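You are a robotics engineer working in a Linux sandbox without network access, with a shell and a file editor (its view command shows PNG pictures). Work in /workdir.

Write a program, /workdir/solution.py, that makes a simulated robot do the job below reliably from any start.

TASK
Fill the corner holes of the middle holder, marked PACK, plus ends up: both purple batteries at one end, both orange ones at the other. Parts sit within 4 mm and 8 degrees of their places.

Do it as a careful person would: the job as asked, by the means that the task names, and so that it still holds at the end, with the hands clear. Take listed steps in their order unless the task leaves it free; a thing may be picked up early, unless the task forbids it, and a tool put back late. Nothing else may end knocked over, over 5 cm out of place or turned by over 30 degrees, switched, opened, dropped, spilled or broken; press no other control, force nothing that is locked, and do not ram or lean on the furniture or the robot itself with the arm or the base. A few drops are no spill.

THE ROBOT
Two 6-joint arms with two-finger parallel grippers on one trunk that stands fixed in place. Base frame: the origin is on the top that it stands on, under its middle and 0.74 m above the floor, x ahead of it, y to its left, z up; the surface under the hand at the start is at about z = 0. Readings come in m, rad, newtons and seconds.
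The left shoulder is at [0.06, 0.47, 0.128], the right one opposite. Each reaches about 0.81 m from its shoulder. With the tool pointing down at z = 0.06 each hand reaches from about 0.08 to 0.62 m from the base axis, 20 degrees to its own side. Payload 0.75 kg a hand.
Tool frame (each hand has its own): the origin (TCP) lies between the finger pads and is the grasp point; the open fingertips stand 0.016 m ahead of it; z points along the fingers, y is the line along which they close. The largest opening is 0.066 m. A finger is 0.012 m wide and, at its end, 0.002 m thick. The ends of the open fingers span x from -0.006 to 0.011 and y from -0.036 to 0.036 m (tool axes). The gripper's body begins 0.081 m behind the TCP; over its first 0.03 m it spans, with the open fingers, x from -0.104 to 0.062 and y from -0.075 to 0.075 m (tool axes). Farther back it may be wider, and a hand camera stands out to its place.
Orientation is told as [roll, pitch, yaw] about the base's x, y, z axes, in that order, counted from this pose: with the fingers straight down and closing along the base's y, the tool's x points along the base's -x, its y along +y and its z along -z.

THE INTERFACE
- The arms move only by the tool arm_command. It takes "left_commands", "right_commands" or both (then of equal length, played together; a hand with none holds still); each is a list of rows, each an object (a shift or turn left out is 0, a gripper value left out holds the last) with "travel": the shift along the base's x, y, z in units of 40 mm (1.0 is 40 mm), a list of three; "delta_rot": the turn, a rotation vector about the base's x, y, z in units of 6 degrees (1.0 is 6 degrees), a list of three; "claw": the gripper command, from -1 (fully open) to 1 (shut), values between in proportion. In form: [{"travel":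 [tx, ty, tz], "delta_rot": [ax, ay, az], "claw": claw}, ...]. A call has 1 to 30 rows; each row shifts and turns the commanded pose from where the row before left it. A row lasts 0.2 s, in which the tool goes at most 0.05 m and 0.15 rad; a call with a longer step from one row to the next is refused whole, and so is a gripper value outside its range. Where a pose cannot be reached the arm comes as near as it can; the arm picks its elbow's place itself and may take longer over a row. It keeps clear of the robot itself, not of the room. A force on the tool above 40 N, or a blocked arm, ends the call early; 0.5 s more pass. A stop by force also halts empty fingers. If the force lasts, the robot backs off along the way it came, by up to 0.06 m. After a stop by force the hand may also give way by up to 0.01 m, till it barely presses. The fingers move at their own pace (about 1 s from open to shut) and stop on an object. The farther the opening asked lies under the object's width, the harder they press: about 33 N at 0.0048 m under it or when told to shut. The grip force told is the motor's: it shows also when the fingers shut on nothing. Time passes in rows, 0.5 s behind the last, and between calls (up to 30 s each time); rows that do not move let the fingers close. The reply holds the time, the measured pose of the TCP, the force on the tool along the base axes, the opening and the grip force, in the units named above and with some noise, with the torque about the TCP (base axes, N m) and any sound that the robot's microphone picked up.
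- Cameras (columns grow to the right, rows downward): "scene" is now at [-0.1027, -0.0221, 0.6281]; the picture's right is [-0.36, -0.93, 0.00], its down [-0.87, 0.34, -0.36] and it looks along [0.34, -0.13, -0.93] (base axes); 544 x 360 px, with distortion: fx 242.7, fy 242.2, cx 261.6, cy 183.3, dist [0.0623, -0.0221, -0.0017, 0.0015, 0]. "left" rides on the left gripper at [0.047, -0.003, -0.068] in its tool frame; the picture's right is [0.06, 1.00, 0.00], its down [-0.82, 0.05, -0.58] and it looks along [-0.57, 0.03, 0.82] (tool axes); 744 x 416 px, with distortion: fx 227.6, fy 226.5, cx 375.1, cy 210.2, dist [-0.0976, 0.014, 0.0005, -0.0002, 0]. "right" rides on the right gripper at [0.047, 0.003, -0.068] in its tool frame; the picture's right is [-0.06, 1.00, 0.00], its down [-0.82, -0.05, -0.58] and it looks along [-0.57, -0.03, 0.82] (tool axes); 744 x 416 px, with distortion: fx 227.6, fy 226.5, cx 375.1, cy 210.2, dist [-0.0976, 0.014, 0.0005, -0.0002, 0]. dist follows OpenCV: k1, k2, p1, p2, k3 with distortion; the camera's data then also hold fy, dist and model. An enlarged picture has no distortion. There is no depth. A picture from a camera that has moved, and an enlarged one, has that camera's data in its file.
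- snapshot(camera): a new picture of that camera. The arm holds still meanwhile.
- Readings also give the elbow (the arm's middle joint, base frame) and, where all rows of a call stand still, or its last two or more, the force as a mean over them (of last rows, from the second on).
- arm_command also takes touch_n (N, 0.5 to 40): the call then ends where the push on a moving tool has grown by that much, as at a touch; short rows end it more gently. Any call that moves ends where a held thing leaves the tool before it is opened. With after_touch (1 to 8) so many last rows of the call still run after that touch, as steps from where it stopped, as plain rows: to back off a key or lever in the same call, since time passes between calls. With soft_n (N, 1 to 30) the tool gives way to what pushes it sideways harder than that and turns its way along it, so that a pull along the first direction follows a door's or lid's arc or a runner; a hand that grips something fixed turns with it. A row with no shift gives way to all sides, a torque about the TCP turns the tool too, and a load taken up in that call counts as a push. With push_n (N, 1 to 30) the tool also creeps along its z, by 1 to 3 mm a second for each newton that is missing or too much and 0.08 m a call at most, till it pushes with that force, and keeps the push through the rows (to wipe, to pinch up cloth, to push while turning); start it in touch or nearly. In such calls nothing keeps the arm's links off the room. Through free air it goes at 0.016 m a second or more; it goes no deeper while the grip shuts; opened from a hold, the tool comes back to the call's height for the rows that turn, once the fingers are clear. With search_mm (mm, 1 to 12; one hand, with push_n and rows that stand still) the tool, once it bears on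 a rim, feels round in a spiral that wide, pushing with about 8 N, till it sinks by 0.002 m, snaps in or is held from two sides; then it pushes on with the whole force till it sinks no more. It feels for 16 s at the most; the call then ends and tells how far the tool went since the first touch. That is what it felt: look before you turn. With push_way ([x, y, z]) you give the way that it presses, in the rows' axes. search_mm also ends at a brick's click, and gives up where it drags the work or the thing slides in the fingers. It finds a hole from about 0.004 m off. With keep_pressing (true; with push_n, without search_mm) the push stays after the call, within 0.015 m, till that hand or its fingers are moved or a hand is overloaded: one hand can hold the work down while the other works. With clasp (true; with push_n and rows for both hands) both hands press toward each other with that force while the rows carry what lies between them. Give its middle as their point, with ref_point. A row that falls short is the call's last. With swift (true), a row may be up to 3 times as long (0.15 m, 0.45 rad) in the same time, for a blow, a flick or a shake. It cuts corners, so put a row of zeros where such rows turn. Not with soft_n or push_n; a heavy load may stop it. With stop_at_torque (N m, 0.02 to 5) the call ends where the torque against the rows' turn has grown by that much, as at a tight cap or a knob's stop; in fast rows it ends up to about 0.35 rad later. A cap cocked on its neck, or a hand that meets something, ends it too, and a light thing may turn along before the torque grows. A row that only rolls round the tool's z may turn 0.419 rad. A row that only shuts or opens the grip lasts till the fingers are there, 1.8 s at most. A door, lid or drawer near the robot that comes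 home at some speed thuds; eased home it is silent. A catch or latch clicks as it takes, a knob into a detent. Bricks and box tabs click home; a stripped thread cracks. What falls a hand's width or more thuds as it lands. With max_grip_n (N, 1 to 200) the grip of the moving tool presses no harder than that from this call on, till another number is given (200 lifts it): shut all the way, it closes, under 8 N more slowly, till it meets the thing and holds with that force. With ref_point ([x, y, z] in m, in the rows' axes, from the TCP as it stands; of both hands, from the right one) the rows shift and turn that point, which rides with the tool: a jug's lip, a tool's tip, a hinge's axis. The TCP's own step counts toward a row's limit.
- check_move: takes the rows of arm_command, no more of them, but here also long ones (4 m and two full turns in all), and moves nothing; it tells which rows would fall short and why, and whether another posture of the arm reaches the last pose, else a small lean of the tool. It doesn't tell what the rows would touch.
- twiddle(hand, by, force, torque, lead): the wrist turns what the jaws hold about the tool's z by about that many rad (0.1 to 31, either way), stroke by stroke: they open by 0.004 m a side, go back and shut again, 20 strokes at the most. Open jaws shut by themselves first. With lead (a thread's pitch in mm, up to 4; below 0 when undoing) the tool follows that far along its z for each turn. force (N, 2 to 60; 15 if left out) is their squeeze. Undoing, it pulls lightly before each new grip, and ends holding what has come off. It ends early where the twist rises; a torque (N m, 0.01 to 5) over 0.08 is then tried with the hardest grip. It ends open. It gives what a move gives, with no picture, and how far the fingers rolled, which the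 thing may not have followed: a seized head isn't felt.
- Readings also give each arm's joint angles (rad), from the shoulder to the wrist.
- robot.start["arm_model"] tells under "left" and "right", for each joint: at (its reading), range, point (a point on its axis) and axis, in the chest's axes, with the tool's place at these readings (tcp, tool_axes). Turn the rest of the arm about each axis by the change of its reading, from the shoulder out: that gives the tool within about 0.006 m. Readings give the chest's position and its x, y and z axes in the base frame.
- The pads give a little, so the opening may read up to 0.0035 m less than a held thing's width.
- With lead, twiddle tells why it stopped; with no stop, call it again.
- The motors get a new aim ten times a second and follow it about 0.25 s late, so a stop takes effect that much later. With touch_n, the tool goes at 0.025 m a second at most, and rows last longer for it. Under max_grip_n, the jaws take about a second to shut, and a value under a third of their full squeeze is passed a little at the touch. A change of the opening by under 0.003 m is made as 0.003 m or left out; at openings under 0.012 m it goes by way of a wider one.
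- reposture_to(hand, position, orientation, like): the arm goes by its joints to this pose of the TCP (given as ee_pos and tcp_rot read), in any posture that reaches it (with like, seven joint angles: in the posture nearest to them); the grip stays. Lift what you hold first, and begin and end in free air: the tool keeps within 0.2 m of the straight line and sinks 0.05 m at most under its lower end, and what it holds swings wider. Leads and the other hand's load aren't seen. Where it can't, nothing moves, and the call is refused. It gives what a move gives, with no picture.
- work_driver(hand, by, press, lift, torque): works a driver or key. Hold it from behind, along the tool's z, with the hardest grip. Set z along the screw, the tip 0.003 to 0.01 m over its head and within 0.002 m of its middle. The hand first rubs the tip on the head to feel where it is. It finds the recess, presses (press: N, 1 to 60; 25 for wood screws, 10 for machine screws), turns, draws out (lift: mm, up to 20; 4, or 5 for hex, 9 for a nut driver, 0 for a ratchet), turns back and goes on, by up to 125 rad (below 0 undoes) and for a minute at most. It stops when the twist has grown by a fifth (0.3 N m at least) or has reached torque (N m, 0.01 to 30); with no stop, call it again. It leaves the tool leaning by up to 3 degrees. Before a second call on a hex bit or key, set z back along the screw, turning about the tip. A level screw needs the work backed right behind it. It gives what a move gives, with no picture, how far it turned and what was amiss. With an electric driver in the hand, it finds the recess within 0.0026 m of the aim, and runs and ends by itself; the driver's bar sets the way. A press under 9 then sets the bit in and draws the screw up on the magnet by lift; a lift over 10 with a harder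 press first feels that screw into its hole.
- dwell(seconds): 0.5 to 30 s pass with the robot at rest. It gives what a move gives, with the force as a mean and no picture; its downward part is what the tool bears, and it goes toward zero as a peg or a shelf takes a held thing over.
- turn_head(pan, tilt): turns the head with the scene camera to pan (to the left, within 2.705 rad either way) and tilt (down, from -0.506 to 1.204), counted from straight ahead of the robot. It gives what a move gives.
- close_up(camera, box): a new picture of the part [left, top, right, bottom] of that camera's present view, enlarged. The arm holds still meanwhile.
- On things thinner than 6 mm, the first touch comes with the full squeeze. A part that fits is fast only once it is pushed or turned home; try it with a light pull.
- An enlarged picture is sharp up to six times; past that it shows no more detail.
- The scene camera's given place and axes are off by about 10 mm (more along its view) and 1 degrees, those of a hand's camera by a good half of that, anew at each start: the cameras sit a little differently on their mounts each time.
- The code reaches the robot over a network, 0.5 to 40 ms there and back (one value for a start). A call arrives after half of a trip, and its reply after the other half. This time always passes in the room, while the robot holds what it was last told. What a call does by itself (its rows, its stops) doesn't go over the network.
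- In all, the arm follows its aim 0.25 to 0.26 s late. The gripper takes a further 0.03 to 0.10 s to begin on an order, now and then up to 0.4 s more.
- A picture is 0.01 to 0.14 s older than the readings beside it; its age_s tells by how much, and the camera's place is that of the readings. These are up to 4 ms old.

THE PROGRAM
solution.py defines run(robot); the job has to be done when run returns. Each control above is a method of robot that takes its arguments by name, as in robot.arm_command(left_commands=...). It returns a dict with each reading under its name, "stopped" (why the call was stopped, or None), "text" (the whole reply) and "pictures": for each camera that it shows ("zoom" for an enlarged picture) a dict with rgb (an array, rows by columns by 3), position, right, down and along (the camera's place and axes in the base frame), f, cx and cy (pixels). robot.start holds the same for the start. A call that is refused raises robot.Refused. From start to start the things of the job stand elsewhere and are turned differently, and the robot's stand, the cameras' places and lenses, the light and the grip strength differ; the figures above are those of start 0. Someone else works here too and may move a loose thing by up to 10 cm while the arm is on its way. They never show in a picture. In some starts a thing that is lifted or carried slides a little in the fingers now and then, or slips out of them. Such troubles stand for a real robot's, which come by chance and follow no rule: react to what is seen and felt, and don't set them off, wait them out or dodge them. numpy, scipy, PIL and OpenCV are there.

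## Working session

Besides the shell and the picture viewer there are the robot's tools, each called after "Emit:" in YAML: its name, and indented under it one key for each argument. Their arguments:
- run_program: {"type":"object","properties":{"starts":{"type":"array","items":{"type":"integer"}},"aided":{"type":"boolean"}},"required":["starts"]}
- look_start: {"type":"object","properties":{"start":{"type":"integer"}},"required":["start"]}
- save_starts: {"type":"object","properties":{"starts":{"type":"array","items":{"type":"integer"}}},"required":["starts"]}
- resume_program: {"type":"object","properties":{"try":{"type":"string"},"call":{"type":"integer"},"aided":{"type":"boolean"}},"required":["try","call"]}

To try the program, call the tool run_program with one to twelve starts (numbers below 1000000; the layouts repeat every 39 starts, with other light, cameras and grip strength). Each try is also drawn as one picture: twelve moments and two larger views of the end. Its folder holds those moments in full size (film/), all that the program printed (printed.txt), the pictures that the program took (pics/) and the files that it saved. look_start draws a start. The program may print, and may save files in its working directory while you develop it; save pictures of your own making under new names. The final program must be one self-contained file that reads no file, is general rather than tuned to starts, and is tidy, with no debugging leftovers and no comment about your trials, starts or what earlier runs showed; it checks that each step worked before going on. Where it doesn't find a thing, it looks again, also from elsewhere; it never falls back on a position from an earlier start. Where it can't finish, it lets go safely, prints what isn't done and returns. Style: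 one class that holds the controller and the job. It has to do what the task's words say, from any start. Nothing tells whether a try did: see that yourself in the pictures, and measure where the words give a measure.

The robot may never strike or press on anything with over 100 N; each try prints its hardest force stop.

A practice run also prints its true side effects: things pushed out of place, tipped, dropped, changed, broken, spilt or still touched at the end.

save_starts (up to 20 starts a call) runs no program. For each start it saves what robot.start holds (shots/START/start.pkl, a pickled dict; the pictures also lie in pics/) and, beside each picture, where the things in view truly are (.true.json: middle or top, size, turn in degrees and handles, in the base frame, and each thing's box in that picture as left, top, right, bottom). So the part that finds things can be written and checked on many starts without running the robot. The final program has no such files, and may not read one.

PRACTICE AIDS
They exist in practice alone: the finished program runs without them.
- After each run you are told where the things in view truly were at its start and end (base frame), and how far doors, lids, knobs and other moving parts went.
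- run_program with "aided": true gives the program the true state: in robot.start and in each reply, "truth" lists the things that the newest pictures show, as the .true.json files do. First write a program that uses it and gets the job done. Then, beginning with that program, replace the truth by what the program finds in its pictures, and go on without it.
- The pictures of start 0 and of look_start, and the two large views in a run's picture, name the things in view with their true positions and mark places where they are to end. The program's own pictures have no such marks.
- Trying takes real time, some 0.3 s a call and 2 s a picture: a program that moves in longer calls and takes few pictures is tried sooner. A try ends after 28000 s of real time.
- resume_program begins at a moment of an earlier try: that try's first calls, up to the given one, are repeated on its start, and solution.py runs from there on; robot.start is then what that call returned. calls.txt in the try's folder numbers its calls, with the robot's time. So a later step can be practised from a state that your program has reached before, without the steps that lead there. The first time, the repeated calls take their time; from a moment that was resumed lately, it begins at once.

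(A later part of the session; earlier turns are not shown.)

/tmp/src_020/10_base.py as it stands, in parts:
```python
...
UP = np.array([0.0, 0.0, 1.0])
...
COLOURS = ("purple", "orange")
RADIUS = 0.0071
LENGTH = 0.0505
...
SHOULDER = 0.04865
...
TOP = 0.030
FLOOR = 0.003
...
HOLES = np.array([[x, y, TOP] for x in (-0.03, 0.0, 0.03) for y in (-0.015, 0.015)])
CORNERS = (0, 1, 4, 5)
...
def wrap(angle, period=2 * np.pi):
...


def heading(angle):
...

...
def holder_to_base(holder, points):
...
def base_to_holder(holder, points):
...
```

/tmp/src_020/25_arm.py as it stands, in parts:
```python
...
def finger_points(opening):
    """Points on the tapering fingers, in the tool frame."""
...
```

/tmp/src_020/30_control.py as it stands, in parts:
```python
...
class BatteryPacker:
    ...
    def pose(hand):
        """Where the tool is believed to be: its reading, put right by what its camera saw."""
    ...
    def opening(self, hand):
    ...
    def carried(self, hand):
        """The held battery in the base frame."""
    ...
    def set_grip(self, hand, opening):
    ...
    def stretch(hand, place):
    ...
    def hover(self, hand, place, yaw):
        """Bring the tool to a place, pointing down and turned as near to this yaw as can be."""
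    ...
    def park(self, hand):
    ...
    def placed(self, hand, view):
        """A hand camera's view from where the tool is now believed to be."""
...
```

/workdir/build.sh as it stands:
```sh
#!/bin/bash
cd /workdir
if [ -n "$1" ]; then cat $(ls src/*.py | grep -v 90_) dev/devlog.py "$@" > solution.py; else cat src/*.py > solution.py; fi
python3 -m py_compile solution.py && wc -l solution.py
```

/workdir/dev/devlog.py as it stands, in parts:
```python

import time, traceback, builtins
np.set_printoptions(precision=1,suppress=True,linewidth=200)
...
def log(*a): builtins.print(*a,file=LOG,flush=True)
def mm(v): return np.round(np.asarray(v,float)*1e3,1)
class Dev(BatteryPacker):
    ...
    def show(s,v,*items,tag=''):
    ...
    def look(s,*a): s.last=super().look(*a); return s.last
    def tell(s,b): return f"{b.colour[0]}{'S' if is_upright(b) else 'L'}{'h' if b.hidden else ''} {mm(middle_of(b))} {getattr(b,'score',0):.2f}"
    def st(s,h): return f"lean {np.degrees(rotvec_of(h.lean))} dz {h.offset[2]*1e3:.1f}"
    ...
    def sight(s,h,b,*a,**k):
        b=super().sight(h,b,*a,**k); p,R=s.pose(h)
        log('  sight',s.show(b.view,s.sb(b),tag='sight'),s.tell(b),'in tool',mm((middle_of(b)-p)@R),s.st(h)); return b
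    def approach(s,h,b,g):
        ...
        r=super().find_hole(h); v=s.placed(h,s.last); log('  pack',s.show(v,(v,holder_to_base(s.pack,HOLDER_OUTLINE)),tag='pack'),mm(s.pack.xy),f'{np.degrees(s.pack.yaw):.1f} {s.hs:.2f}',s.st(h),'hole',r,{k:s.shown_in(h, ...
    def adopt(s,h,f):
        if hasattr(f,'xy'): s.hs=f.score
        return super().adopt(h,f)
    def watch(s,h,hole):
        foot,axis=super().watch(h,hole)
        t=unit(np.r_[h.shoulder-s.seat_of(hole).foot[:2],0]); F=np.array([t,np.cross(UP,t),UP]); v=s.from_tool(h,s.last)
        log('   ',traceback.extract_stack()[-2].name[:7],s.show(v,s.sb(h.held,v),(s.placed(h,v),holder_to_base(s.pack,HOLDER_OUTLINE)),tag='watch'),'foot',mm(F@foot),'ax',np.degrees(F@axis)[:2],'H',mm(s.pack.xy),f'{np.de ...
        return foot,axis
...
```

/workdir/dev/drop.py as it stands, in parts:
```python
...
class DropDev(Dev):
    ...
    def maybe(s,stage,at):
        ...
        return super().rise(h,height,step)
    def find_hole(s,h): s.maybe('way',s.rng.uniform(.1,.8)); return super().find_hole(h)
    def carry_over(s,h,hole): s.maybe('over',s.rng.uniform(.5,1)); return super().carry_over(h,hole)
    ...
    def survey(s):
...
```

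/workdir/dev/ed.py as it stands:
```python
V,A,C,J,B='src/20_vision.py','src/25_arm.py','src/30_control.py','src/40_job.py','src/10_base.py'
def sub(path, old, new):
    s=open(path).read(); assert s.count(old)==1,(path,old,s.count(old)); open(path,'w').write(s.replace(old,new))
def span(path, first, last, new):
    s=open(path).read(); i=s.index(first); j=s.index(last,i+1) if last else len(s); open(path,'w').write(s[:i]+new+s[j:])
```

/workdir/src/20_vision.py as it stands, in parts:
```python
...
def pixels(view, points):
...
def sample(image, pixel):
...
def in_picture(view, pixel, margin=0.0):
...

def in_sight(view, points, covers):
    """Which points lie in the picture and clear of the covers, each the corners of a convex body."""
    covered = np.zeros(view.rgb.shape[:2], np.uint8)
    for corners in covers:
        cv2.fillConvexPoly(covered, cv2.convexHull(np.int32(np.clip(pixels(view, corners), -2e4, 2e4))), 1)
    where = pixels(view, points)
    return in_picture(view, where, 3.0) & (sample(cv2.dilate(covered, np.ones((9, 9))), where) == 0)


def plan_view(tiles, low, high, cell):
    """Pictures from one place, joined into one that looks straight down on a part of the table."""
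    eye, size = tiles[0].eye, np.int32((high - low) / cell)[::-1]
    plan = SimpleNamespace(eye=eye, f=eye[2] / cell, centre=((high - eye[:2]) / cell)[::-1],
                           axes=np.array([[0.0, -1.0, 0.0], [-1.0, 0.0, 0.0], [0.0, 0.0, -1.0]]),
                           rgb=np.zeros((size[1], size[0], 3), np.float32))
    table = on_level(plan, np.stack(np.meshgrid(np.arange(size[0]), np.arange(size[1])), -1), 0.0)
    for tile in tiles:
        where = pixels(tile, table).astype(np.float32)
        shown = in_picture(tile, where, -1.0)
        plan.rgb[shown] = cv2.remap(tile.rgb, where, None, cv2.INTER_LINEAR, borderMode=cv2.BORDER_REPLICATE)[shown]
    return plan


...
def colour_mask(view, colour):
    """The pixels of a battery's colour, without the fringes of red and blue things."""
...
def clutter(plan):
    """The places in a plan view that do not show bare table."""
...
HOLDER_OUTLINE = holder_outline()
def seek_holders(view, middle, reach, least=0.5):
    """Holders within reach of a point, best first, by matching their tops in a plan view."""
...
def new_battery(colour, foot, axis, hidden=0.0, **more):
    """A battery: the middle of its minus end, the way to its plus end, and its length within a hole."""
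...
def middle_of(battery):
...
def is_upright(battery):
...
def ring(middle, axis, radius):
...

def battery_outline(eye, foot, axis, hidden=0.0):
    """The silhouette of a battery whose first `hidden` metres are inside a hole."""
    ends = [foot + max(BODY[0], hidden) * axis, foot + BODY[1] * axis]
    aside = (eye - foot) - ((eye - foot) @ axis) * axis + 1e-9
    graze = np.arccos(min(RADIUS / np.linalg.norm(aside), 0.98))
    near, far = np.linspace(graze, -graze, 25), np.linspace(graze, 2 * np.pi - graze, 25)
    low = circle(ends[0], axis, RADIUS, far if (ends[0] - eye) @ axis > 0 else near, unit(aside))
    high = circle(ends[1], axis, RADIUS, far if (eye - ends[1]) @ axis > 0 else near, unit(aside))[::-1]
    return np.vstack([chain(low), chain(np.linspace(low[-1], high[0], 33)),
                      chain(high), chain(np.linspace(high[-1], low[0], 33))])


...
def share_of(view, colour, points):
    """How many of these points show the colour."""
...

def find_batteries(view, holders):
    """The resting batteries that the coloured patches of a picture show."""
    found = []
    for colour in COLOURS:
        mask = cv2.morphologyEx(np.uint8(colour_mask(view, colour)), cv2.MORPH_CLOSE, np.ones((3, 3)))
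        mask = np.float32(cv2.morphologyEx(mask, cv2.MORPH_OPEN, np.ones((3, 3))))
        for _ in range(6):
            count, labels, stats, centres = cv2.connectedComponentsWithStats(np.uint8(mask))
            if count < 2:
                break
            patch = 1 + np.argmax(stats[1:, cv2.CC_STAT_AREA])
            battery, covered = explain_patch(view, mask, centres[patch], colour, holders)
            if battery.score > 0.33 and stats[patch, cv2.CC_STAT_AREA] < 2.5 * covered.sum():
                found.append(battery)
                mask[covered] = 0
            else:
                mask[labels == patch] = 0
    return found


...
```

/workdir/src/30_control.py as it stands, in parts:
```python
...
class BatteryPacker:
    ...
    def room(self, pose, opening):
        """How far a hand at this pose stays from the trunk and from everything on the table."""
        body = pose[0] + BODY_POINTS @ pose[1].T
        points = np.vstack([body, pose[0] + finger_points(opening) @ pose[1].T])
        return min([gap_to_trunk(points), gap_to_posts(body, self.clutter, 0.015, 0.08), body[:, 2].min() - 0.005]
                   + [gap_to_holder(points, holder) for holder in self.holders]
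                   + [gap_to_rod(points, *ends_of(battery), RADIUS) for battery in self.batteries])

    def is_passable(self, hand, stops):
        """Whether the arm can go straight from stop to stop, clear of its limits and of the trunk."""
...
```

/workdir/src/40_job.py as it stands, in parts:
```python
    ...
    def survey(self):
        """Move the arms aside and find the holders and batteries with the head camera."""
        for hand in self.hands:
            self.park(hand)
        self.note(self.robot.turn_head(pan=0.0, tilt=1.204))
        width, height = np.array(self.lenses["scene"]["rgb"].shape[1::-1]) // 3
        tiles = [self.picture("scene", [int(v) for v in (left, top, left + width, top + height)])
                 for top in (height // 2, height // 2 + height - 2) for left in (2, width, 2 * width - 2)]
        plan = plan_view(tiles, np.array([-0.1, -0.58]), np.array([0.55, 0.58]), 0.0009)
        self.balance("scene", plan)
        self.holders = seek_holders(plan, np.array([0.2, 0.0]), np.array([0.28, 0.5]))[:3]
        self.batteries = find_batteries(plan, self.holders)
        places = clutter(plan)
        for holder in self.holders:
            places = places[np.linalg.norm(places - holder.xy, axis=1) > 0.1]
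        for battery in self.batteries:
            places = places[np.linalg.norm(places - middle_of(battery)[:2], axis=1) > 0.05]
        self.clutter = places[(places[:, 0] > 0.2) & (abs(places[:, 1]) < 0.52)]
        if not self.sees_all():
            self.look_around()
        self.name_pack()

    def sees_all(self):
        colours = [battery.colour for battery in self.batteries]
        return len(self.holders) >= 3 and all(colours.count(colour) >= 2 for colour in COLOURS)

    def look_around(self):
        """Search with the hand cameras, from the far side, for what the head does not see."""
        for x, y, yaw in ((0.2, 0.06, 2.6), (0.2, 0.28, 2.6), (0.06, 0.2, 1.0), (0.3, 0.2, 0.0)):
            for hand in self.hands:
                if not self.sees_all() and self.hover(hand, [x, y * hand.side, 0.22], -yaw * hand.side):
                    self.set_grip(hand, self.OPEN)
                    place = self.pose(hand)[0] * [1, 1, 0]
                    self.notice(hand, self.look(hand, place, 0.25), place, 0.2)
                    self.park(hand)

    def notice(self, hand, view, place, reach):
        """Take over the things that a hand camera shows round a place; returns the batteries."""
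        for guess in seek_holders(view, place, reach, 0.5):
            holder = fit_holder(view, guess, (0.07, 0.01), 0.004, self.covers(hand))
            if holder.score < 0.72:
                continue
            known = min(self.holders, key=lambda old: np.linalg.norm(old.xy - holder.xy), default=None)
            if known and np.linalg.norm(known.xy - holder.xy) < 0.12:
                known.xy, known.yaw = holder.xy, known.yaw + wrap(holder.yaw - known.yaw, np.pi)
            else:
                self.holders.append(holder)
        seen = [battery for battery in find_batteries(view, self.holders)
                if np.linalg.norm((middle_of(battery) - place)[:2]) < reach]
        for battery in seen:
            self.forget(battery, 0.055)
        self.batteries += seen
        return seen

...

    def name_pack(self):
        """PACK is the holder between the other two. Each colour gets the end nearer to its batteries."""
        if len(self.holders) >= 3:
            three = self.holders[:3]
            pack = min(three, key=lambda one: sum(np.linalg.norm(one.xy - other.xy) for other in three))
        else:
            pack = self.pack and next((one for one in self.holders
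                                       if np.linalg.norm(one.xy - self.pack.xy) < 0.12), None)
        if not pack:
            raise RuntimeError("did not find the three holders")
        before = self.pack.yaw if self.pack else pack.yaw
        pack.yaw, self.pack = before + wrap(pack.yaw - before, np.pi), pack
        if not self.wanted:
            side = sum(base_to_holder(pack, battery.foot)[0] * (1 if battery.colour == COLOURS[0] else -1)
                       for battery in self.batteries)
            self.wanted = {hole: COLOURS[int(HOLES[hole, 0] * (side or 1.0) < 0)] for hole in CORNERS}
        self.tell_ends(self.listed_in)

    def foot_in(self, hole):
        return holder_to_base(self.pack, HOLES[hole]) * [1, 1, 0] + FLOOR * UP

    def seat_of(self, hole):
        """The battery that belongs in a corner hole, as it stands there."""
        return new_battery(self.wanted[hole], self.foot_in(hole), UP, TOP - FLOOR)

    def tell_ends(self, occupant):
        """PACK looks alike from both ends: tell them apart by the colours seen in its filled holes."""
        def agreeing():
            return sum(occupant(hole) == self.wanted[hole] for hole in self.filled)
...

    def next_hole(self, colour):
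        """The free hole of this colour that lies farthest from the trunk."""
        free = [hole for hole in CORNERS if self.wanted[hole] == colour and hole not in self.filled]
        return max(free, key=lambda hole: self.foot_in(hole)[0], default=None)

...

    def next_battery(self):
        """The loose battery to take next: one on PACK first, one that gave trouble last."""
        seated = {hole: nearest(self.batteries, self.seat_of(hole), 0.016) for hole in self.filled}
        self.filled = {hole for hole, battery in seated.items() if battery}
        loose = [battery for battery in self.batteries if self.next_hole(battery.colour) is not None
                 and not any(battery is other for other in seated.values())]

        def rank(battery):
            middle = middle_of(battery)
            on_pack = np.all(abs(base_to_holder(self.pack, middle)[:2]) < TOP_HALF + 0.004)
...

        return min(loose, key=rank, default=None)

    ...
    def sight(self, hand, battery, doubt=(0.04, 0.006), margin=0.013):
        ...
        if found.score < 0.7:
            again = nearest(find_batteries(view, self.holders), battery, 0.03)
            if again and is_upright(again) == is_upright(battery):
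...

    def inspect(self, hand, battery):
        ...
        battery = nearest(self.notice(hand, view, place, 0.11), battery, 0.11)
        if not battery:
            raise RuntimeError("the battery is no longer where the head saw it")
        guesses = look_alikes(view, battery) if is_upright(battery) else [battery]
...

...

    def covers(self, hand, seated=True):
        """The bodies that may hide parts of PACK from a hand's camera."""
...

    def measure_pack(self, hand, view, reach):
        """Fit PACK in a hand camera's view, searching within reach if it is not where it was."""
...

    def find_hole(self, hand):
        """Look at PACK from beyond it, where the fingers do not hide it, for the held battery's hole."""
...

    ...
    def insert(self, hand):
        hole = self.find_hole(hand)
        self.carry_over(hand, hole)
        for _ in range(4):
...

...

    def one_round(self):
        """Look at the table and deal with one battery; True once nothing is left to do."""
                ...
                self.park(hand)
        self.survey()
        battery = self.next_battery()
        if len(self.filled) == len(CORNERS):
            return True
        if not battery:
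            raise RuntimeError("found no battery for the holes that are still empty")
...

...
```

View /tmp/m.png

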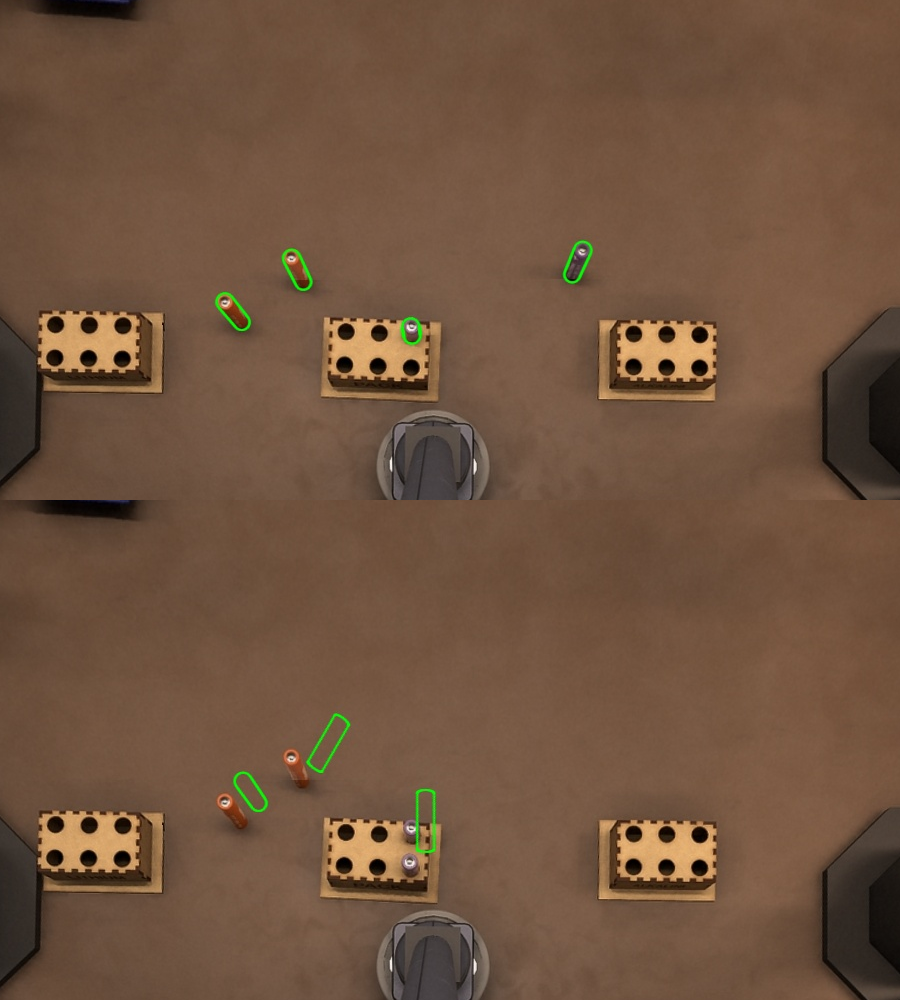

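```bash
cd /workdir && grep -v '^    [a-z]' runs/021_start27/log.txt | grep -v '  sight' | cut -c1-270 | sed -n '9,200p' | grep -v "^  pack\|thread True\|^  confirm"
```

```text
== t 59 survey #16 [([108.5, -198.0], 90), ([105.5, 325.5], 90), ([107.0, 64.5], 90)] ['pS [ 183.2 -212.2   25.2] 0.95', 'pSh [123.1  33.7  28.2] 0.72', 'oS [ 31.6 287.3  25.2] 0.94', 'oS [100.  188.2  25.2] 0.95'] 129 {0}
   TRUE [('pur', [126.0, 20.0, 28.0], -63.0, 0), ('pur', [185.0, -226.0, 25.0], -38.0, 0), ('ora', [105.0, 173.0, 25.0], -79.0, 0), ('ora', [37.0, 272.0, 25.0], 90.0, 0)]
inspect right pS [ 183.2 -212.2   25.2] 0.95
  found #17 pS [ 189.9 -225.8   25.2] 0.96 lean [0.7 0.5 0. ] dz 4.0 ['pSh [123.1  33.7  28.2] 0.72', 'oS [ 31.6 287.3  25.2] 0.94', 'oS [100.  188.2  25.2] 0.95']
  grip (0, 0, 0.0, 0.032, 42)
  held #21 True [ 1.1  0.3 48.4] [-0.3 -0.5] 0.88 0.0126
DROP way
SETBACK the purple battery slipped out of the fingers #22 ['attempt', 'one_round', 'bring', 'insert', 'find_hole', 'find_hole', 'find_hole', 'hover', '<genexpr>', 'travel', 'follow', 'send']
== t 82 survey #23 [([108.5, -198.0], 90), ([105.5, 325.5], 90), ([107.0, 64.5], 90)] ['pL [ 191.9 -244.6    7.1] 0.92', 'pSh [123.   33.8  28.2] 0.74', 'oS [ 31.6 288.   25.2] 0.94', 'oS [100.8 188.1  25.2] 0.95'] 129 {0}
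   TRUE [('pur', [126.0, 20.0, 28.0], -63.0, 0), ('pur', [193.0, -260.0, 7.0], 9.0, 90), ('ora', [105.0, 173.0, 25.0], -79.0, 0), ('ora', [37.0, 272.0, 25.0], 90.0, 0)]
inspect left oS [ 31.6 288.   25.2] 0.94
  found #24 oS [ 43.1 279.5  25.2] 0.90 lean [-1.3 -2.1 -0. ] dz 3.1 ['pL [ 191.9 -244.6    7.1] 0.92', 'pSh [123.   33.8  28.2] 0.74', 'oS [100.8 188.1  25.2] 0.95']
  grip (0, 0, 0.0, 0.032, 38)
  held #28 True [-0.7 -0.  46. ] [-0.   0.2] 0.83 0.0126
== t 122 survey #38 [([108.5, -198.0], 90), ([105.5, 325.5], 90), ([107.0, 64.5], 90)] ['pL [ 190.9 -244.6    7.1] 0.92', 'pSh [122.6  34.1  28.2] 0.68', 'oS [100.  188.2  25.2] 0.95', 'oSh [121.7  94.8  28.2] 0.78'] 129 {0, 4}
   TRUE [('pur', [126.0, 20.0, 28.0], -63.0, 0), ('pur', [193.0, -260.0, 7.0], 9.0, 90), ('ora', [105.0, 173.0, 25.0], -79.0, 0), ('ora', [126.0, 81.0, 28.0], 94.0, 0)]
inspect left oS [100.  188.2  25.2] 0.95
  found #39 oS [110.5 180.1  25.2] 0.88 lean [-0.3 -2.3 -0. ] dz 2.8 ['pL [ 190.9 -244.6    7.1] 0.92', 'pSh [122.6  34.1  28.2] 0.68', 'oSh [135.3  86.7  28.2] 0.90']
  grip (0, 0, 0.0, 0.032, 49)
  held #43 True [ 0.3  0.1 47.1] [-0.1  0. ] 0.76 0.0128
== t 161 survey #52 [([108.5, -198.0], 90), ([105.5, 325.5], 90), ([107.0, 66.0], 90)] ['pL [ 191.8 -244.6    7.1] 0.93', 'pSh [122.5  34.7  28.2] 0.71', 'oSh [122.5  96.3  28.2] 0.81', 'oSh [92.8 95.1 28.2] 0.81'] 129 {0, 4, 5}
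   TRUE [('pur', [126.0, 21.0, 28.0], -63.0, 0), ('pur', [193.0, -260.0, 7.0], 9.0, 90), ('ora', [96.0, 81.0, 28.0], -78.0, 0), ('ora', [126.0, 82.0, 28.0], 94.0, 0)]
inspect right pL [ 191.8 -244.6    7.1] 0.93
  found #53 pL [ 199.6 -269.1    7.1] 0.81 lean [-3.7 -0.5 -0. ] dz -2.9 ['pSh [122.5  34.7  28.2] 0.71', 'oSh [122.5  96.3  28.2] 0.81', 'oSh [92.8 95.1 28.2] 0.81']
  grip (0, 45, 0.003, 0.032, 6)
  grip (0, 45, 0.003, 0.032, 23)
  grip (90, 0, 0.0, 0.066, 28)
  set_down [ 320. -260.]
SETBACK the right arm was stopped: stopped in row 1 (right hand): the held thing left the tool; the commanded pose is now the measured one #60 ['attempt', 'one_round', 'bring', 'stand_up', 'set_down', 'set_down', 'lower_to_touch', 'rise', 'rise', 'move', 'follow', 'send
SETBACK the purple battery slipped out of the fingers #61 ['attempt', 'recover', 'rise', 'rise', 'move', 'follow', 'send']
== t 205 survey #62 [([108.5, -198.0], 90), ([105.5, 325.5], 90), ([107.0, 66.0], 90)] ['pL [ 319.  -241.4    7.1] 0.92', 'pSh [123.1  34.9  28.2] 0.72', 'oSh [122.7  95.6  28.2] 0.77', 'oSh [92.8 95.1 28.2] 0.84'] 129 {0, 4, 5}
   TRUE [('pur', [126.0, 21.0, 28.0], -63.0, 0), ('pur', [322.0, -256.0, 7.0], -49.0, 90), ('ora', [96.0, 81.0, 28.0], -78.0, 0), ('ora', [126.0, 82.0, 28.0], 94.0, 0)]
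inspect right pL [ 319.  -241.4    7.1] 0.92
  found #63 pL [ 332.3 -253.5    7.1] 0.96 lean [ 1.8 -2.3  0. ] dz -1.3 ['pSh [123.1  34.9  28.2] 0.72', 'oSh [122.7  95.6  28.2] 0.77', 'oSh [92.8 95.1 28.2] 0.84']
  grip None
  grip None
  grip (180, 0, 0.0, 0.025, 76)
  set_down [ 320. -260.]
== t 240 survey #67 [([108.5, -198.0], 90), ([105.5, 325.5], 90), ([107.0, 66.0], 90)] ['pL [ 321.  -237.5    7.1] 0.87', 'pSh [122.4  34.9  28.2] 0.70', 'oSh [122.   96.4  28.2] 0.75', 'oSh [92.7 95.3 28.2] 0.85'] 129 {0, 4, 5}
   TRUE [('pur', [126.0, 21.0, 28.0], -63.0, 0), ('pur', [323.0, -253.0, 7.0], -140.0, 90), ('ora', [96.0, 81.0, 28.0], -78.0, 0), ('ora', [126.0, 82.0, 28.0], 94.0, 0)]
inspect right pL [ 321.  -237.5    7.1] 0.87
  found #68 pL [ 329.6 -255.8    7.1] 0.94 lean [-0.2 -0.5  0. ] dz 1.4 ['pSh [122.4  34.9  28.2] 0.70', 'oSh [122.   96.4  28.2] 0.75', 'oSh [92.7 95.3 28.2] 0.85']
  grip (0, 45, 0.003, 0.032, 23)
  set_down [ 320. -240.]
  held #72 True [-22.9  -0.5  35.1] [40.4  0.8] 0.91 0.0128
== t 278 survey #73 [([108.5, -198.0], 90), ([105.5, 325.5], 90), ([107.0, 66.0], 90)] ['pS [ 322.3 -218.7   25.2] 0.94', 'pSh [123.2  34.9  28.2] 0.72', 'oSh [122.5  95.4  28.2] 0.79', 'oSh [91.9 95.3 28.2] 0.83'] 128 {0, 4, 5}
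   TRUE [('pur', [126.0, 21.0, 28.0], -63.0, 0), ('pur', [324.0, -233.0, 25.0], 157.0, 0), ('ora', [96.0, 81.0, 28.0], -78.0, 0), ('ora', [126.0, 82.0, 28.0], 94.0, 0)]
inspect right pS [ 322.3 -218.7   25.2] 0.94
  found #74 pS [ 328.5 -232.9   25.2] 0.98 lean [ 1.1  0.4 -0. ] dz 2.0 ['pSh [123.2  34.9  28.2] 0.72', 'oSh [122.5  95.4  28.2] 0.79', 'oSh [91.9 95.3 28.2] 0.83']
  grip (0, 0, 0.0, 0.032, 106)
  held #78 True [-0.4  0.4 45.5] [ 0.3 -0.6] 0.88 0.0128
DROP way
SETBACK the purple battery slipped out of the fingers #79 ['attempt', 'one_round', 'bring', 'insert', 'find_hole', 'find_hole', 'find_hole', 'hover', '<genexpr>', 'travel', 'follow', 'send']
== t 304 survey #80 [([108.5, -198.0], 90), ([105.5, 325.5], 90), ([107.0, 66.0], 90)] ['pL [ 302.9 -224.5    7.1] 0.89', 'pSh [122.4  35.   28.2] 0.71', 'oSh [122.5  96.3  28.2] 0.80', 'oSh [92.1 95.3 28.2] 0.81'] 128 {0, 4, 5}
   TRUE [('pur', [126.0, 21.0, 28.0], -63.0, 0), ('pur', [304.0, -242.0, 7.0], -172.0, 90), ('ora', [96.0, 81.0, 28.0], -78.0, 0), ('ora', [126.0, 82.0, 28.0], 94.0, 0)]
inspect right pL [ 302.9 -224.5    7.1] 0.89
  found #81 pL [ 309.7 -251.7    7.1] 0.96 lean [-3.8 -0.5 -0. ] dz -2.8 ['pSh [122.4  35.   28.2] 0.71', 'oSh [122.5  96.3  28.2] 0.80', 'oSh [92.1 95.3 28.2] 0.81']
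  grip (0, 45, 0.003, 0.032, 23)
  grip (0, 45, 0.003, 0.032, 23)
  set_down [ 320. -260.]
  held #86 True [-22.3  -0.1  33.7] [40.5  0.3] 0.97 0.0124
== t 351 survey #87 [([108.5, -198.0], 90), ([105.5, 325.5], 90), ([107.0, 66.0], 90)] ['pS [ 323.8 -232.6   25.2] 0.94', 'pSh [122.4  34.8  28.2] 0.69', 'oSh [121.6  96.3  28.2] 0.79', 'oSh [92.2 95.1 28.2] 0.85'] 129 {0, 4, 5}
   TRUE [('pur', [126.0, 21.0, 28.0], -63.0, 0), ('pur', [325.0, -247.0, 25.0], -1.0, 0), ('ora', [96.0, 81.0, 28.0], -78.0, 0), ('ora', [126.0, 82.0, 28.0], 94.0, 0)]
inspect right pS [ 323.8 -232.6   25.2] 0.94
  found #88 pS [ 329.5 -247.3   25.3] 1.00 lean [ 0.9  0.3 -0. ] dz 2.3 ['pSh [122.4  34.8  28.2] 0.69', 'oSh [121.6  96.3  28.2] 0.79', 'oSh [92.2 95.1 28.2] 0.85']
  grip (0, 0, 0.0, 0.032, 106)
  held #92 True [-0.1 -0.2 47.1] [0.2 0.3] 0.83 0.0126
== t 390 survey #102 [([108.5, -198.0], 90), ([105.5, 325.5], 90), ([105.5, 64.5], 90)] ['pSh [121.9  33.   28.2] 0.68', 'pSh [91.7 34.2 28.2] 0.61', 'oSh [122.   94.8  28.2] 0.77', 'oSh [91.2 93.6 28.2] 0.81'] 129 {0, 1, 4, 5}
   TRUE [('pur', [125.0, 20.0, 28.0], -63.0, 0), ('pur', [95.0, 21.0, 28.0], -12.0, 0), ('ora', [95.0, 79.0, 28.0], -78.0, 0), ('ora', [125.0, 80.0, 28.0], 94.0, 0)]
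```

```bash
cd /workdir && grep -v '^    [a-z]' runs/021_start21/log.txt | cut -c1-270 | tail -32
```

```text
  sight #56 pL [230.2 -77.7   7.1] 0.65 in tool [-2.1 -0.2  9.8] lean [ 2.3 -4.2 -0. ] dz -0.9
DROP lift
  set_down [320. -80.]
SETBACK the right arm was stopped: stopped in row 1 (right hand): the held thing left the tool; the commanded pose is now the measured one #57 ['attempt', 'one_round', 'bring', 'stand_up', 'set_down', 'set_down', 'lower_to_touch', 'rise', 'rise', 'move', 'follow', 'send
== t 208 survey #58 [([119.0, 210.0], 90), ([117.5, -315.0], 90), ([119.0, -52.5], 90)] ['pL [326.1 -76.1   7.1] 0.95', 'pSh [133.8 -83.2  28.2] 0.82', 'oSh [134.5 -22.6  28.2] 0.99', 'oSh [103.9 -22.2  28.2] 0.98'] 140 {0, 4, 5}
   TRUE [('pur', [317.0, -74.0, 7.0], -122.0, 90), ('pur', [126.0, -81.0, 28.0], 46.0, 0), ('ora', [126.0, -21.0, 28.0], 78.0, 0), ('ora', [96.0, -21.0, 28.0], -117.0, 0)]
inspect right pL [326.1 -76.1   7.1] 0.95
  found #59 pL [317.2 -77.4   7.1] 0.92 lean [-0.9 -1.4  0. ] dz -1.6 ['pSh [133.8 -83.2  28.2] 0.82', 'oSh [134.5 -22.6  28.2] 0.99', 'oSh [103.9 -22.2  28.2] 0.98']
  grip (0, 45, 0.003, 0.032, 23)
  sight #60 pL [318.5 -82.5   7.1] 0.60 in tool [28.5 -4.8 55.7] lean [-1.  -1.6  0. ] dz -1.1
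  grip (0, 45, 0.003, 0.032, 23)
  sight #61 pL [310.8 -70.8   7.1] 0.51 in tool [17.  -7.8 57.2] lean [-1.3 -2.   0. ] dz -3.1
  sight #62 pL [318.9 -76.2   7.1] 0.96 in tool [18.1 -2.2 27.2] lean [-0.8 -1.2  0. ] dz -8.4
  sight #63 pL [318.7 -76.3   7.1] 0.96 in tool [16.6 -0.6 34.2] lean [-0.8 -1.2  0. ] dz -8.3
  sight #64 pL [318.9 -75.8   7.1] 0.76 in tool [-2.   0.1 19.6] lean [-0.9 -1.3  0. ] dz -8.3
  sight #65 pL [318.9 -75.6   7.1] 0.77 in tool [-4.  -0.5 16.4] lean [-0.9 -1.3  0. ] dz -8.0
  set_down [320. -80.]
  held #66 True [-21.8  -0.1  33.7] [40.3  0.2] 0.96 0.0129
== t 259 survey #67 [([119.0, 210.0], 90), ([117.5, -315.0], 90), ([119.0, -52.5], 90)] ['pS [330.1 -80.4  25.2] 0.98', 'pSh [134.5 -83.2  28.2] 0.82', 'oSh [133.8 -22.6  28.2] 0.99', 'oSh [103.8 -22.3  28.2] 0.96'] 141 {0, 4, 5}
   TRUE [('pur', [319.0, -77.0, 25.0], 84.0, 0), ('pur', [126.0, -81.0, 28.0], 46.0, 0), ('ora', [126.0, -21.0, 28.0], 78.0, 0), ('ora', [96.0, -21.0, 28.0], -117.0, 0)]
inspect right pS [330.1 -80.4  25.2] 0.98
  found #68 pS [322.4 -79.5  25.3] 1.00 lean [-0.4 -2.5 -0. ] dz -0.9 ['pSh [134.5 -83.2  28.2] 0.82', 'oSh [133.8 -22.6  28.2] 0.99', 'oSh [103.8 -22.3  28.2] 0.96']
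  grip (0, 0, 0.0, 0.032, 106)
  sight #69 pS [322.2 -79.4  25.3] 1.00 in tool [ 1.3 -0.2 68.1] lean [-0.5 -2.5 -0. ] dz -2.2
  sight #70 pS [322.2 -79.3  25.3] 1.00 in tool [-0.3  1.  50.1] lean [-0.5 -2.4 -0. ] dz -2.4
  sight #71 pS [322.3 -79.3  25.3] 0.97 in tool [-0.7  0.3 21.8] lean [-0.4 -2.3 -0. ] dz -2.0
  held #72 True [-0.8  0.1 46. ] [ 0.2 -0.1] 0.85 0.0129
  pack #73 [115.8 -54. ] 89.5 1.00 lean [-0.1 -2.8 -0. ] dz -2.4 hole 1 {0: 'purple', 1: None, 4: 'orange', 5: 'orange'} {0, 4, 5}
  thread True
  confirm #80 {0, 1, 4, 5}
== t 298 survey #81 [([119.0, 210.0], 90), ([117.5, -315.0], 90), ([119.0, -54.0], 90)] ['pSh [136.1 -84.3  28.2] 0.78', 'pSh [105.7 -84.2  28.2] 0.81', 'oSh [134.4 -23.4  28.2] 0.98', 'oSh [103.8 -23.9  28.2] 0.97'] 140 {0, 1, 4, 5}
   TRUE [('pur', [99.0, -82.0, 28.0], 83.0, 0), ('pur', [128.0, -82.0, 28.0], 47.0, 0), ('ora', [127.0, -22.0, 28.0], 80.0, 0), ('ora', [96.0, -22.0, 28.0], -116.0, 0)]
```

```bash
cd /workdir && grep -A12 "found #53" runs/021_start27/log.txt | cut -c1-200; python3 mont.py /tmp/m.png 3 0.62 runs/021_start27/dbg_05{3,4,5}.jpg runs/021_start21/dbg_06{0,1,2}.jpg runs/021_start27/dbg_05{6,8}.jpg runs/021_start27/dbg_060.jpg
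```

```text
  found #53 pL [ 199.6 -269.1    7.1] 0.81 lean [-3.7 -0.5 -0. ] dz -2.9 ['pSh [122.5  34.7  28.2] 0.71', 'oSh [122.5  96.3  28.2] 0.81', 'oSh [92.8 95.1 28.2] 0.81']
  grip (0, 45, 0.003, 0.032, 6)
  sight #54 pL [ 197.6 -265.9    7.1] 0.64 in tool [30.4 -0.2 50.2] lean [-1.8 -0.3 -0. ] dz 1.2
  grip (0, 45, 0.003, 0.032, 23)
  sight #55 pL [ 189.9 -266.2    7.1] 0.53 in tool [26.1  8.4 55.1] lean [-3.  -0.4  0. ] dz 4.8
  grip (90, 0, 0.0, 0.066, 28)
  sight #56 pL [ 197.2 -262.1    7.1] 0.79 in tool [-8.7 -5.2 54.5] lean [-1.3 -0.2  0. ] dz 0.9
  sight #57 pL [ 197.2 -260.8    7.1] 0.81 in tool [-1.1  2.7 36.3] lean [-0.9 -0.1  0. ] dz 0.3
  sight #58 pL [ 196.3 -260.     7.1] 0.84 in tool [ 2.1 -1.1 13.3] lean [-0.3 -0.   0. ] dz 0.2
  sight #59 pL [ 195.9 -260.4    7.1] 0.83 in tool [-0.4  0.8 10.1] lean [0.3 0.1 0. ] dz 0.8
  set_down [ 320. -260.]
SETBACK the right arm was stopped: stopped in row 1 (right hand): the held thing left the tool; the commanded pose is now the measured one #60 ['attempt', 'one_round', 'bring', 'stand_up', 'set_down',
SETBACK the purple battery slipped out of the fingers #61 ['attempt', 'recover', 'rise', 'rise', 'move', 'follow', 'send']
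```

View /tmp/m.png

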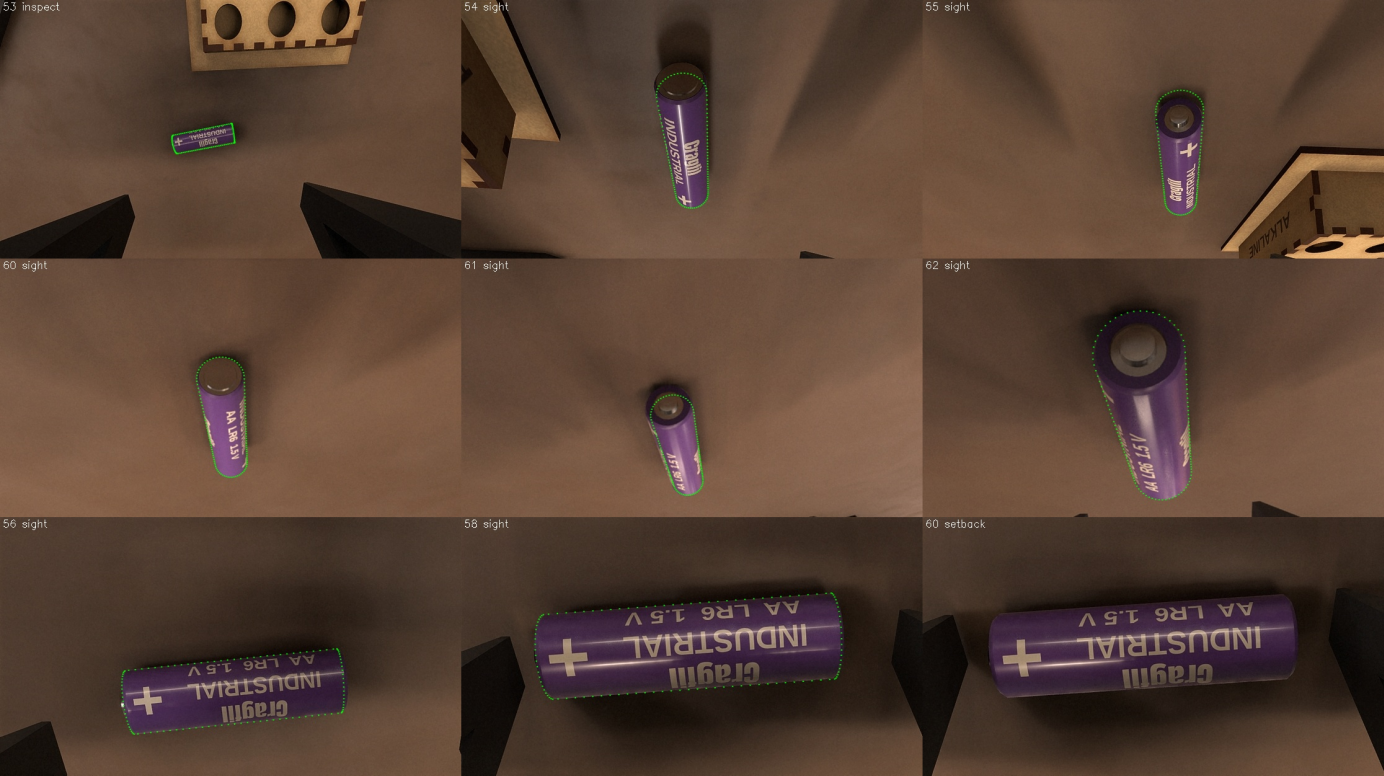

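```bash
cd /workdir && cat > /tmp/ed3.py <<'E'
exec(open('dev/ed.py').read())
span(V,'def in_sight(view, points, covers):','def plan_view(','''def covered_by(view, covers):
    """The pixels on and next to the covers, each given as the corners of a convex body."""
    covered = np.zeros(view.rgb.shape[:2], np.uint8)
    for corners in covers:
        cv2.fillConvexPoly(covered, cv2.convexHull(np.int32(np.clip(pixels(view, corners), -2e4, 2e4))), 1)
    return cv2.dilate(covered, np.ones((9, 9)))


def in_sight(view, points, covers):
    where = pixels(view, points)
    return in_picture(view, where, 3.0) & (sample(covered_by(view, covers), where) == 0)


''')
sub(V,'''def find_batteries(view, holders):
    """The resting batteries that the coloured patches of a picture show."""
    found = []
    for colour in COLOURS:
        mask = cv2.morphologyEx(np.uint8(colour_mask(view, colour)), cv2.MORPH_CLOSE, np.ones((3, 3)))
''','''def find_batteries(view, holders, known):
    """The resting batteries, other than the known ones, that the coloured patches of a picture show."""
    found, unknown = [], covered_by(view, [body_of(battery) for battery in known]) == 0
    for colour in COLOURS:
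        mask = cv2.morphologyEx(np.uint8(colour_mask(view, colour) & unknown), cv2.MORPH_CLOSE, np.ones((3, 3)))
''')
sub(V,'''def battery_outline(eye,''','''def body_of(battery):
    """Points round the part of a battery that is not within a hole."""
    return np.vstack([ring(battery.foot + along * battery.axis, battery.axis, RADIUS)
                      for along in (battery.hidden, LENGTH)])


def battery_outline(eye,''')
span(J,'        self.holders = seek_holders(plan,','    def look_around(','''        self.holders = seek_holders(plan, np.array([0.2, 0.0]), np.array([0.28, 0.5]))[:3]
        self.name_pack()
        self.batteries = find_batteries(plan, self.holders, self.seated())
        places = clutter(plan)
        for holder in self.holders:
            places = places[np.linalg.norm(places - holder.xy, axis=1) > 0.1]
        for battery in self.batteries:
            places = places[np.linalg.norm(places - middle_of(battery)[:2], axis=1) > 0.05]
        self.clutter = places[(places[:, 0] > 0.2) & (abs(places[:, 1]) < 0.52)]
        self.look_around()
        if not self.pack:
            raise RuntimeError("did not find the three holders")
        self.wanted = self.wanted or self.share_out_ends()

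    def sees_all(self):
        colours = [battery.colour for battery in self.batteries + self.seated()]
        return self.pack and all(colours.count(colour) >= 2 for colour in COLOURS)

''')
sub(J,'''                    self.notice(hand, self.look(hand, place, 0.25), place, 0.2)
''','''                    self.notice(hand, self.look(hand, place, 0.25), place, 0.2)
                    self.name_pack()
''')
sub(J,'find_batteries(view, self.holders)\n                if','find_batteries(view, self.holders, self.seated())\n                if')
span(J,'    def name_pack(self):','    def next_hole(','''    def name_pack(self):
        """PACK is the holder between the other two; later, the one that stands nearest to where it stood."""
        if self.pack:
            pack = min(self.holders, key=lambda one: np.linalg.norm(one.xy - self.pack.xy), default=self.pack)
            pack = pack if np.linalg.norm(pack.xy - self.pack.xy) < 0.14 else self.pack
            pack.yaw, self.pack = self.pack.yaw + wrap(pack.yaw - self.pack.yaw, np.pi), pack
            self.holders = [pack] + [one for one in self.holders if one is not pack]
        elif len(self.holders) >= 3:
            three = self.holders[:3]
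            self.pack = min(three, key=lambda one: sum(np.linalg.norm(one.xy - other.xy) for other in three))

    def share_out_ends(self):
        """The colour for each corner hole: each colour gets the end of PACK nearer to its batteries."""
        side = sum(base_to_holder(self.pack, battery.foot)[0] * (1 if battery.colour == COLOURS[0] else -1)
                   for battery in self.batteries)
        return {hole: COLOURS[int((HOLES[hole, 0] > 0) != (side > 0))] for hole in CORNERS}

    def foot_in(self, hole):
        return holder_to_base(self.pack, HOLES[hole]) * [1, 1, 0] + FLOOR * UP

    def seat_of(self, hole):
        """The battery that belongs in a corner hole, as it stands there."""
        return new_battery(self.wanted[hole], self.foot_in(hole), UP, TOP - FLOOR)

    def seated(self):
        return [self.seat_of(hole) for hole in self.filled]

''')
span(J,'    def next_battery(self):','        def rank(battery):','''    def next_battery(self):
        """The loose battery to take next: one on PACK first, one that gave trouble last."""
''')
sub(J,'''        return min(loose, key=rank, default=None)''','''        needed = [battery for battery in self.batteries if self.next_hole(battery.colour) is not None]
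        return min(needed, key=rank, default=None)''')
span(J,'    def covers(self, hand','    def measure_pack(','''    def hand_covers(self, hand):
        """The fingers and what they hold, as bodies that hide things from the hand's camera."""
        place, axes = self.pose(hand)
        fingers = finger_points(self.opening(hand))
        return ([place + fingers[side * fingers[:, 1] > 0] @ axes.T for side in (-1, 1)]
                + ([body_of(self.carried(hand))] if hand.held else []))

    def covers(self, hand):
        """The bodies that may hide parts of PACK from a hand's camera."""
        return self.hand_covers(hand) + [body_of(battery) for battery in self.seated()]

''')
span(J,'    def find_hole(self, hand):','    def watch(','''    def occupants(self, hand, view):
        """The colour that stands in each corner hole of PACK, or None; holes that are hidden are left out."""
        shown = {}
        for hole in CORNERS:
            points = ring(self.foot_in(hole) + SHOULDER * UP, UP, 0.0055)
            points = points[in_sight(view, points, self.hand_covers(hand))]
            if len(points) > 20:
                shown[hole] = next((colour for colour in COLOURS if share_of(view, colour, points) > 0.25), None)
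        return shown

    def view_pack(self, hand):
        """Look at PACK from beyond it, where the fingers do not hide it; returns what its corners hold.

        PACK looks alike from both ends, so the batteries in it tell which end is which.
        """
        yaw = wrap(self.pack.yaw - np.pi / 2, np.pi)
        if not self.hover(hand, np.r_[self.pack.xy, self.HOVER] + 0.05 * heading(yaw), yaw):
            raise RuntimeError("found no way to PACK")
        view = self.look(hand, np.r_[self.pack.xy, TOP], 0.1)
        self.measure_pack(hand, view, 0.11)
        shown = self.occupants(hand, self.placed(hand, view))
        turned = {len(HOLES) - 1 - hole: colour for hole, colour in shown.items()}
        as_is, as_turned = (sum(one.get(hole) == self.wanted[hole] for hole in self.filled) for one in (shown, turned))
        if as_turned > as_is:
            self.pack.yaw, shown = self.pack.yaw + np.pi, turned
        self.filled = {hole for hole in self.filled if shown.get(hole, self.wanted[hole]) == self.wanted[hole]}
        return shown

''')
sub(J,'''        hole = self.find_hole(hand)
''','''        shown = self.view_pack(hand)
        hole = self.next_hole(hand.held.colour)
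        if shown.get(hole):
            raise RuntimeError("the hole is not empty")
''')
span(J,'        self.survey()\n        battery = self.next_battery()','        if not battery:\n            raise RuntimeError("found no battery','''        self.survey()
        if len(self.filled) == len(CORNERS):
            return self.final_check()
        battery = self.next_battery()
''')
sub(J,'''    def one_round(self):''','''    def final_check(self):
        """See all four batteries in their holes at once, and take the hand away."""
        hand = min(self.hands, key=lambda one: self.stretch(one, self.pack.xy))
        self.set_grip(hand, self.OPEN)
        self.view_pack(hand)
        self.park(hand)
        if len(self.filled) < len(CORNERS):
            raise RuntimeError("a battery is no longer in its hole")
        return True

    def one_round(self):''')
sub(C,'''for battery in self.batteries])

    def is_passable''','''for battery in self.batteries + self.seated()])

    def is_passable''')
sub(J,'find_batteries(view, self.holders), battery, 0.03)','find_batteries(view, self.holders, self.seated()), battery, 0.03)')
D='dev/devlog.py'
span(D,'    def find_hole(s,h):','    def adopt(','''    def view_pack(s,h):
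        r=super().view_pack(h); v=s.placed(h,s.last)
        sh={k:[round(float(share_of(v,c,ring(s.foot_in(k)+SHOULDER*UP,UP,.0055))),2) for c in COLOURS] for k in CORNERS}
        log('  pack',s.show(v,(v,holder_to_base(s.pack,HOLDER_OUTLINE)),tag='pack'),mm(s.pack.xy),f'{np.degrees(s.pack.yaw):.1f} {s.hs:.2f}',s.st(h),{k:c and c[0] for k,c in r.items()},s.filled,'SH',sh); return r
    def look_around(s):
        if not s.sees_all(): log('  LOOK AROUND',[s.tell(b) for b in s.batteries],len(s.holders)); s.stats.append('L')
        super().look_around()
''')
sub(D,'''        b=super().sight(h,b,*a,**k); p,R=s.pose(h)
''','''        g=b
        try: b=super().sight(h,b,*a,**k); p,R=s.pose(h)
        finally:
            if not is_upright(g) or b is g or b.score<.7: pickle.dump((vars(s.last)|{'rgb':np.clip(s.last.rgb,0,255).astype(np.uint8)},g.colour,g.foot,g.axis,g.hidden),open(f'sight_{s.n:03d}.pkl','wb'))
''')
sub(D,'import time, traceback, builtins','import time, traceback, builtins, pickle')
sub('dev/drop.py',"def find_hole(s,h): s.maybe('way',s.rng.uniform(.1,.8)); return super().find_hole(h)","def view_pack(s,h):\n        if h.held: s.maybe('way',s.rng.uniform(.1,1))\n        return super().view_pack(h)")
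E
python3 /tmp/ed3.py && ./build.sh dev/drop.py; python3 - <<'E'
import json,glob,numpy as np
for n in range(39):
    T={}
    for f in glob.glob(f'/workdir/shots/{n}/pics/*.true.json'):
        j=json.load(open(f))
        for t in (j if isinstance(j,list) else j.get('things',j)):
            if 'rack' in t['name'] or 'holder' in t['name']: T[t['name']]=np.array(t['centre'][:2])
    if len(T)<3: print(n,list(T)); continue
    s={k:sum(np.linalg.norm(v-o) for o in T.values()) for k,v in T.items()}
    r=sorted(s,key=s.get)
    if r[0]!='pack holder' or s[r[1]]-s[r[0]]<.2: print(n,s)
E
```

```text
1614 solution.py
5 ['lithium rack', 'alkaline rack']
6 ['alkaline rack']
9 ['lithium rack', 'alkaline rack']
13 ['alkaline rack']
19 ['lithium rack', 'alkaline rack']
22 ['lithium rack', 'alkaline rack']
25 ['alkaline rack']
27 ['lithium rack', 'alkaline rack']
28 ['lithium rack', 'alkaline rack']
32 ['lithium rack', 'alkaline rack']
36 ['lithium rack', 'alkaline rack']
```

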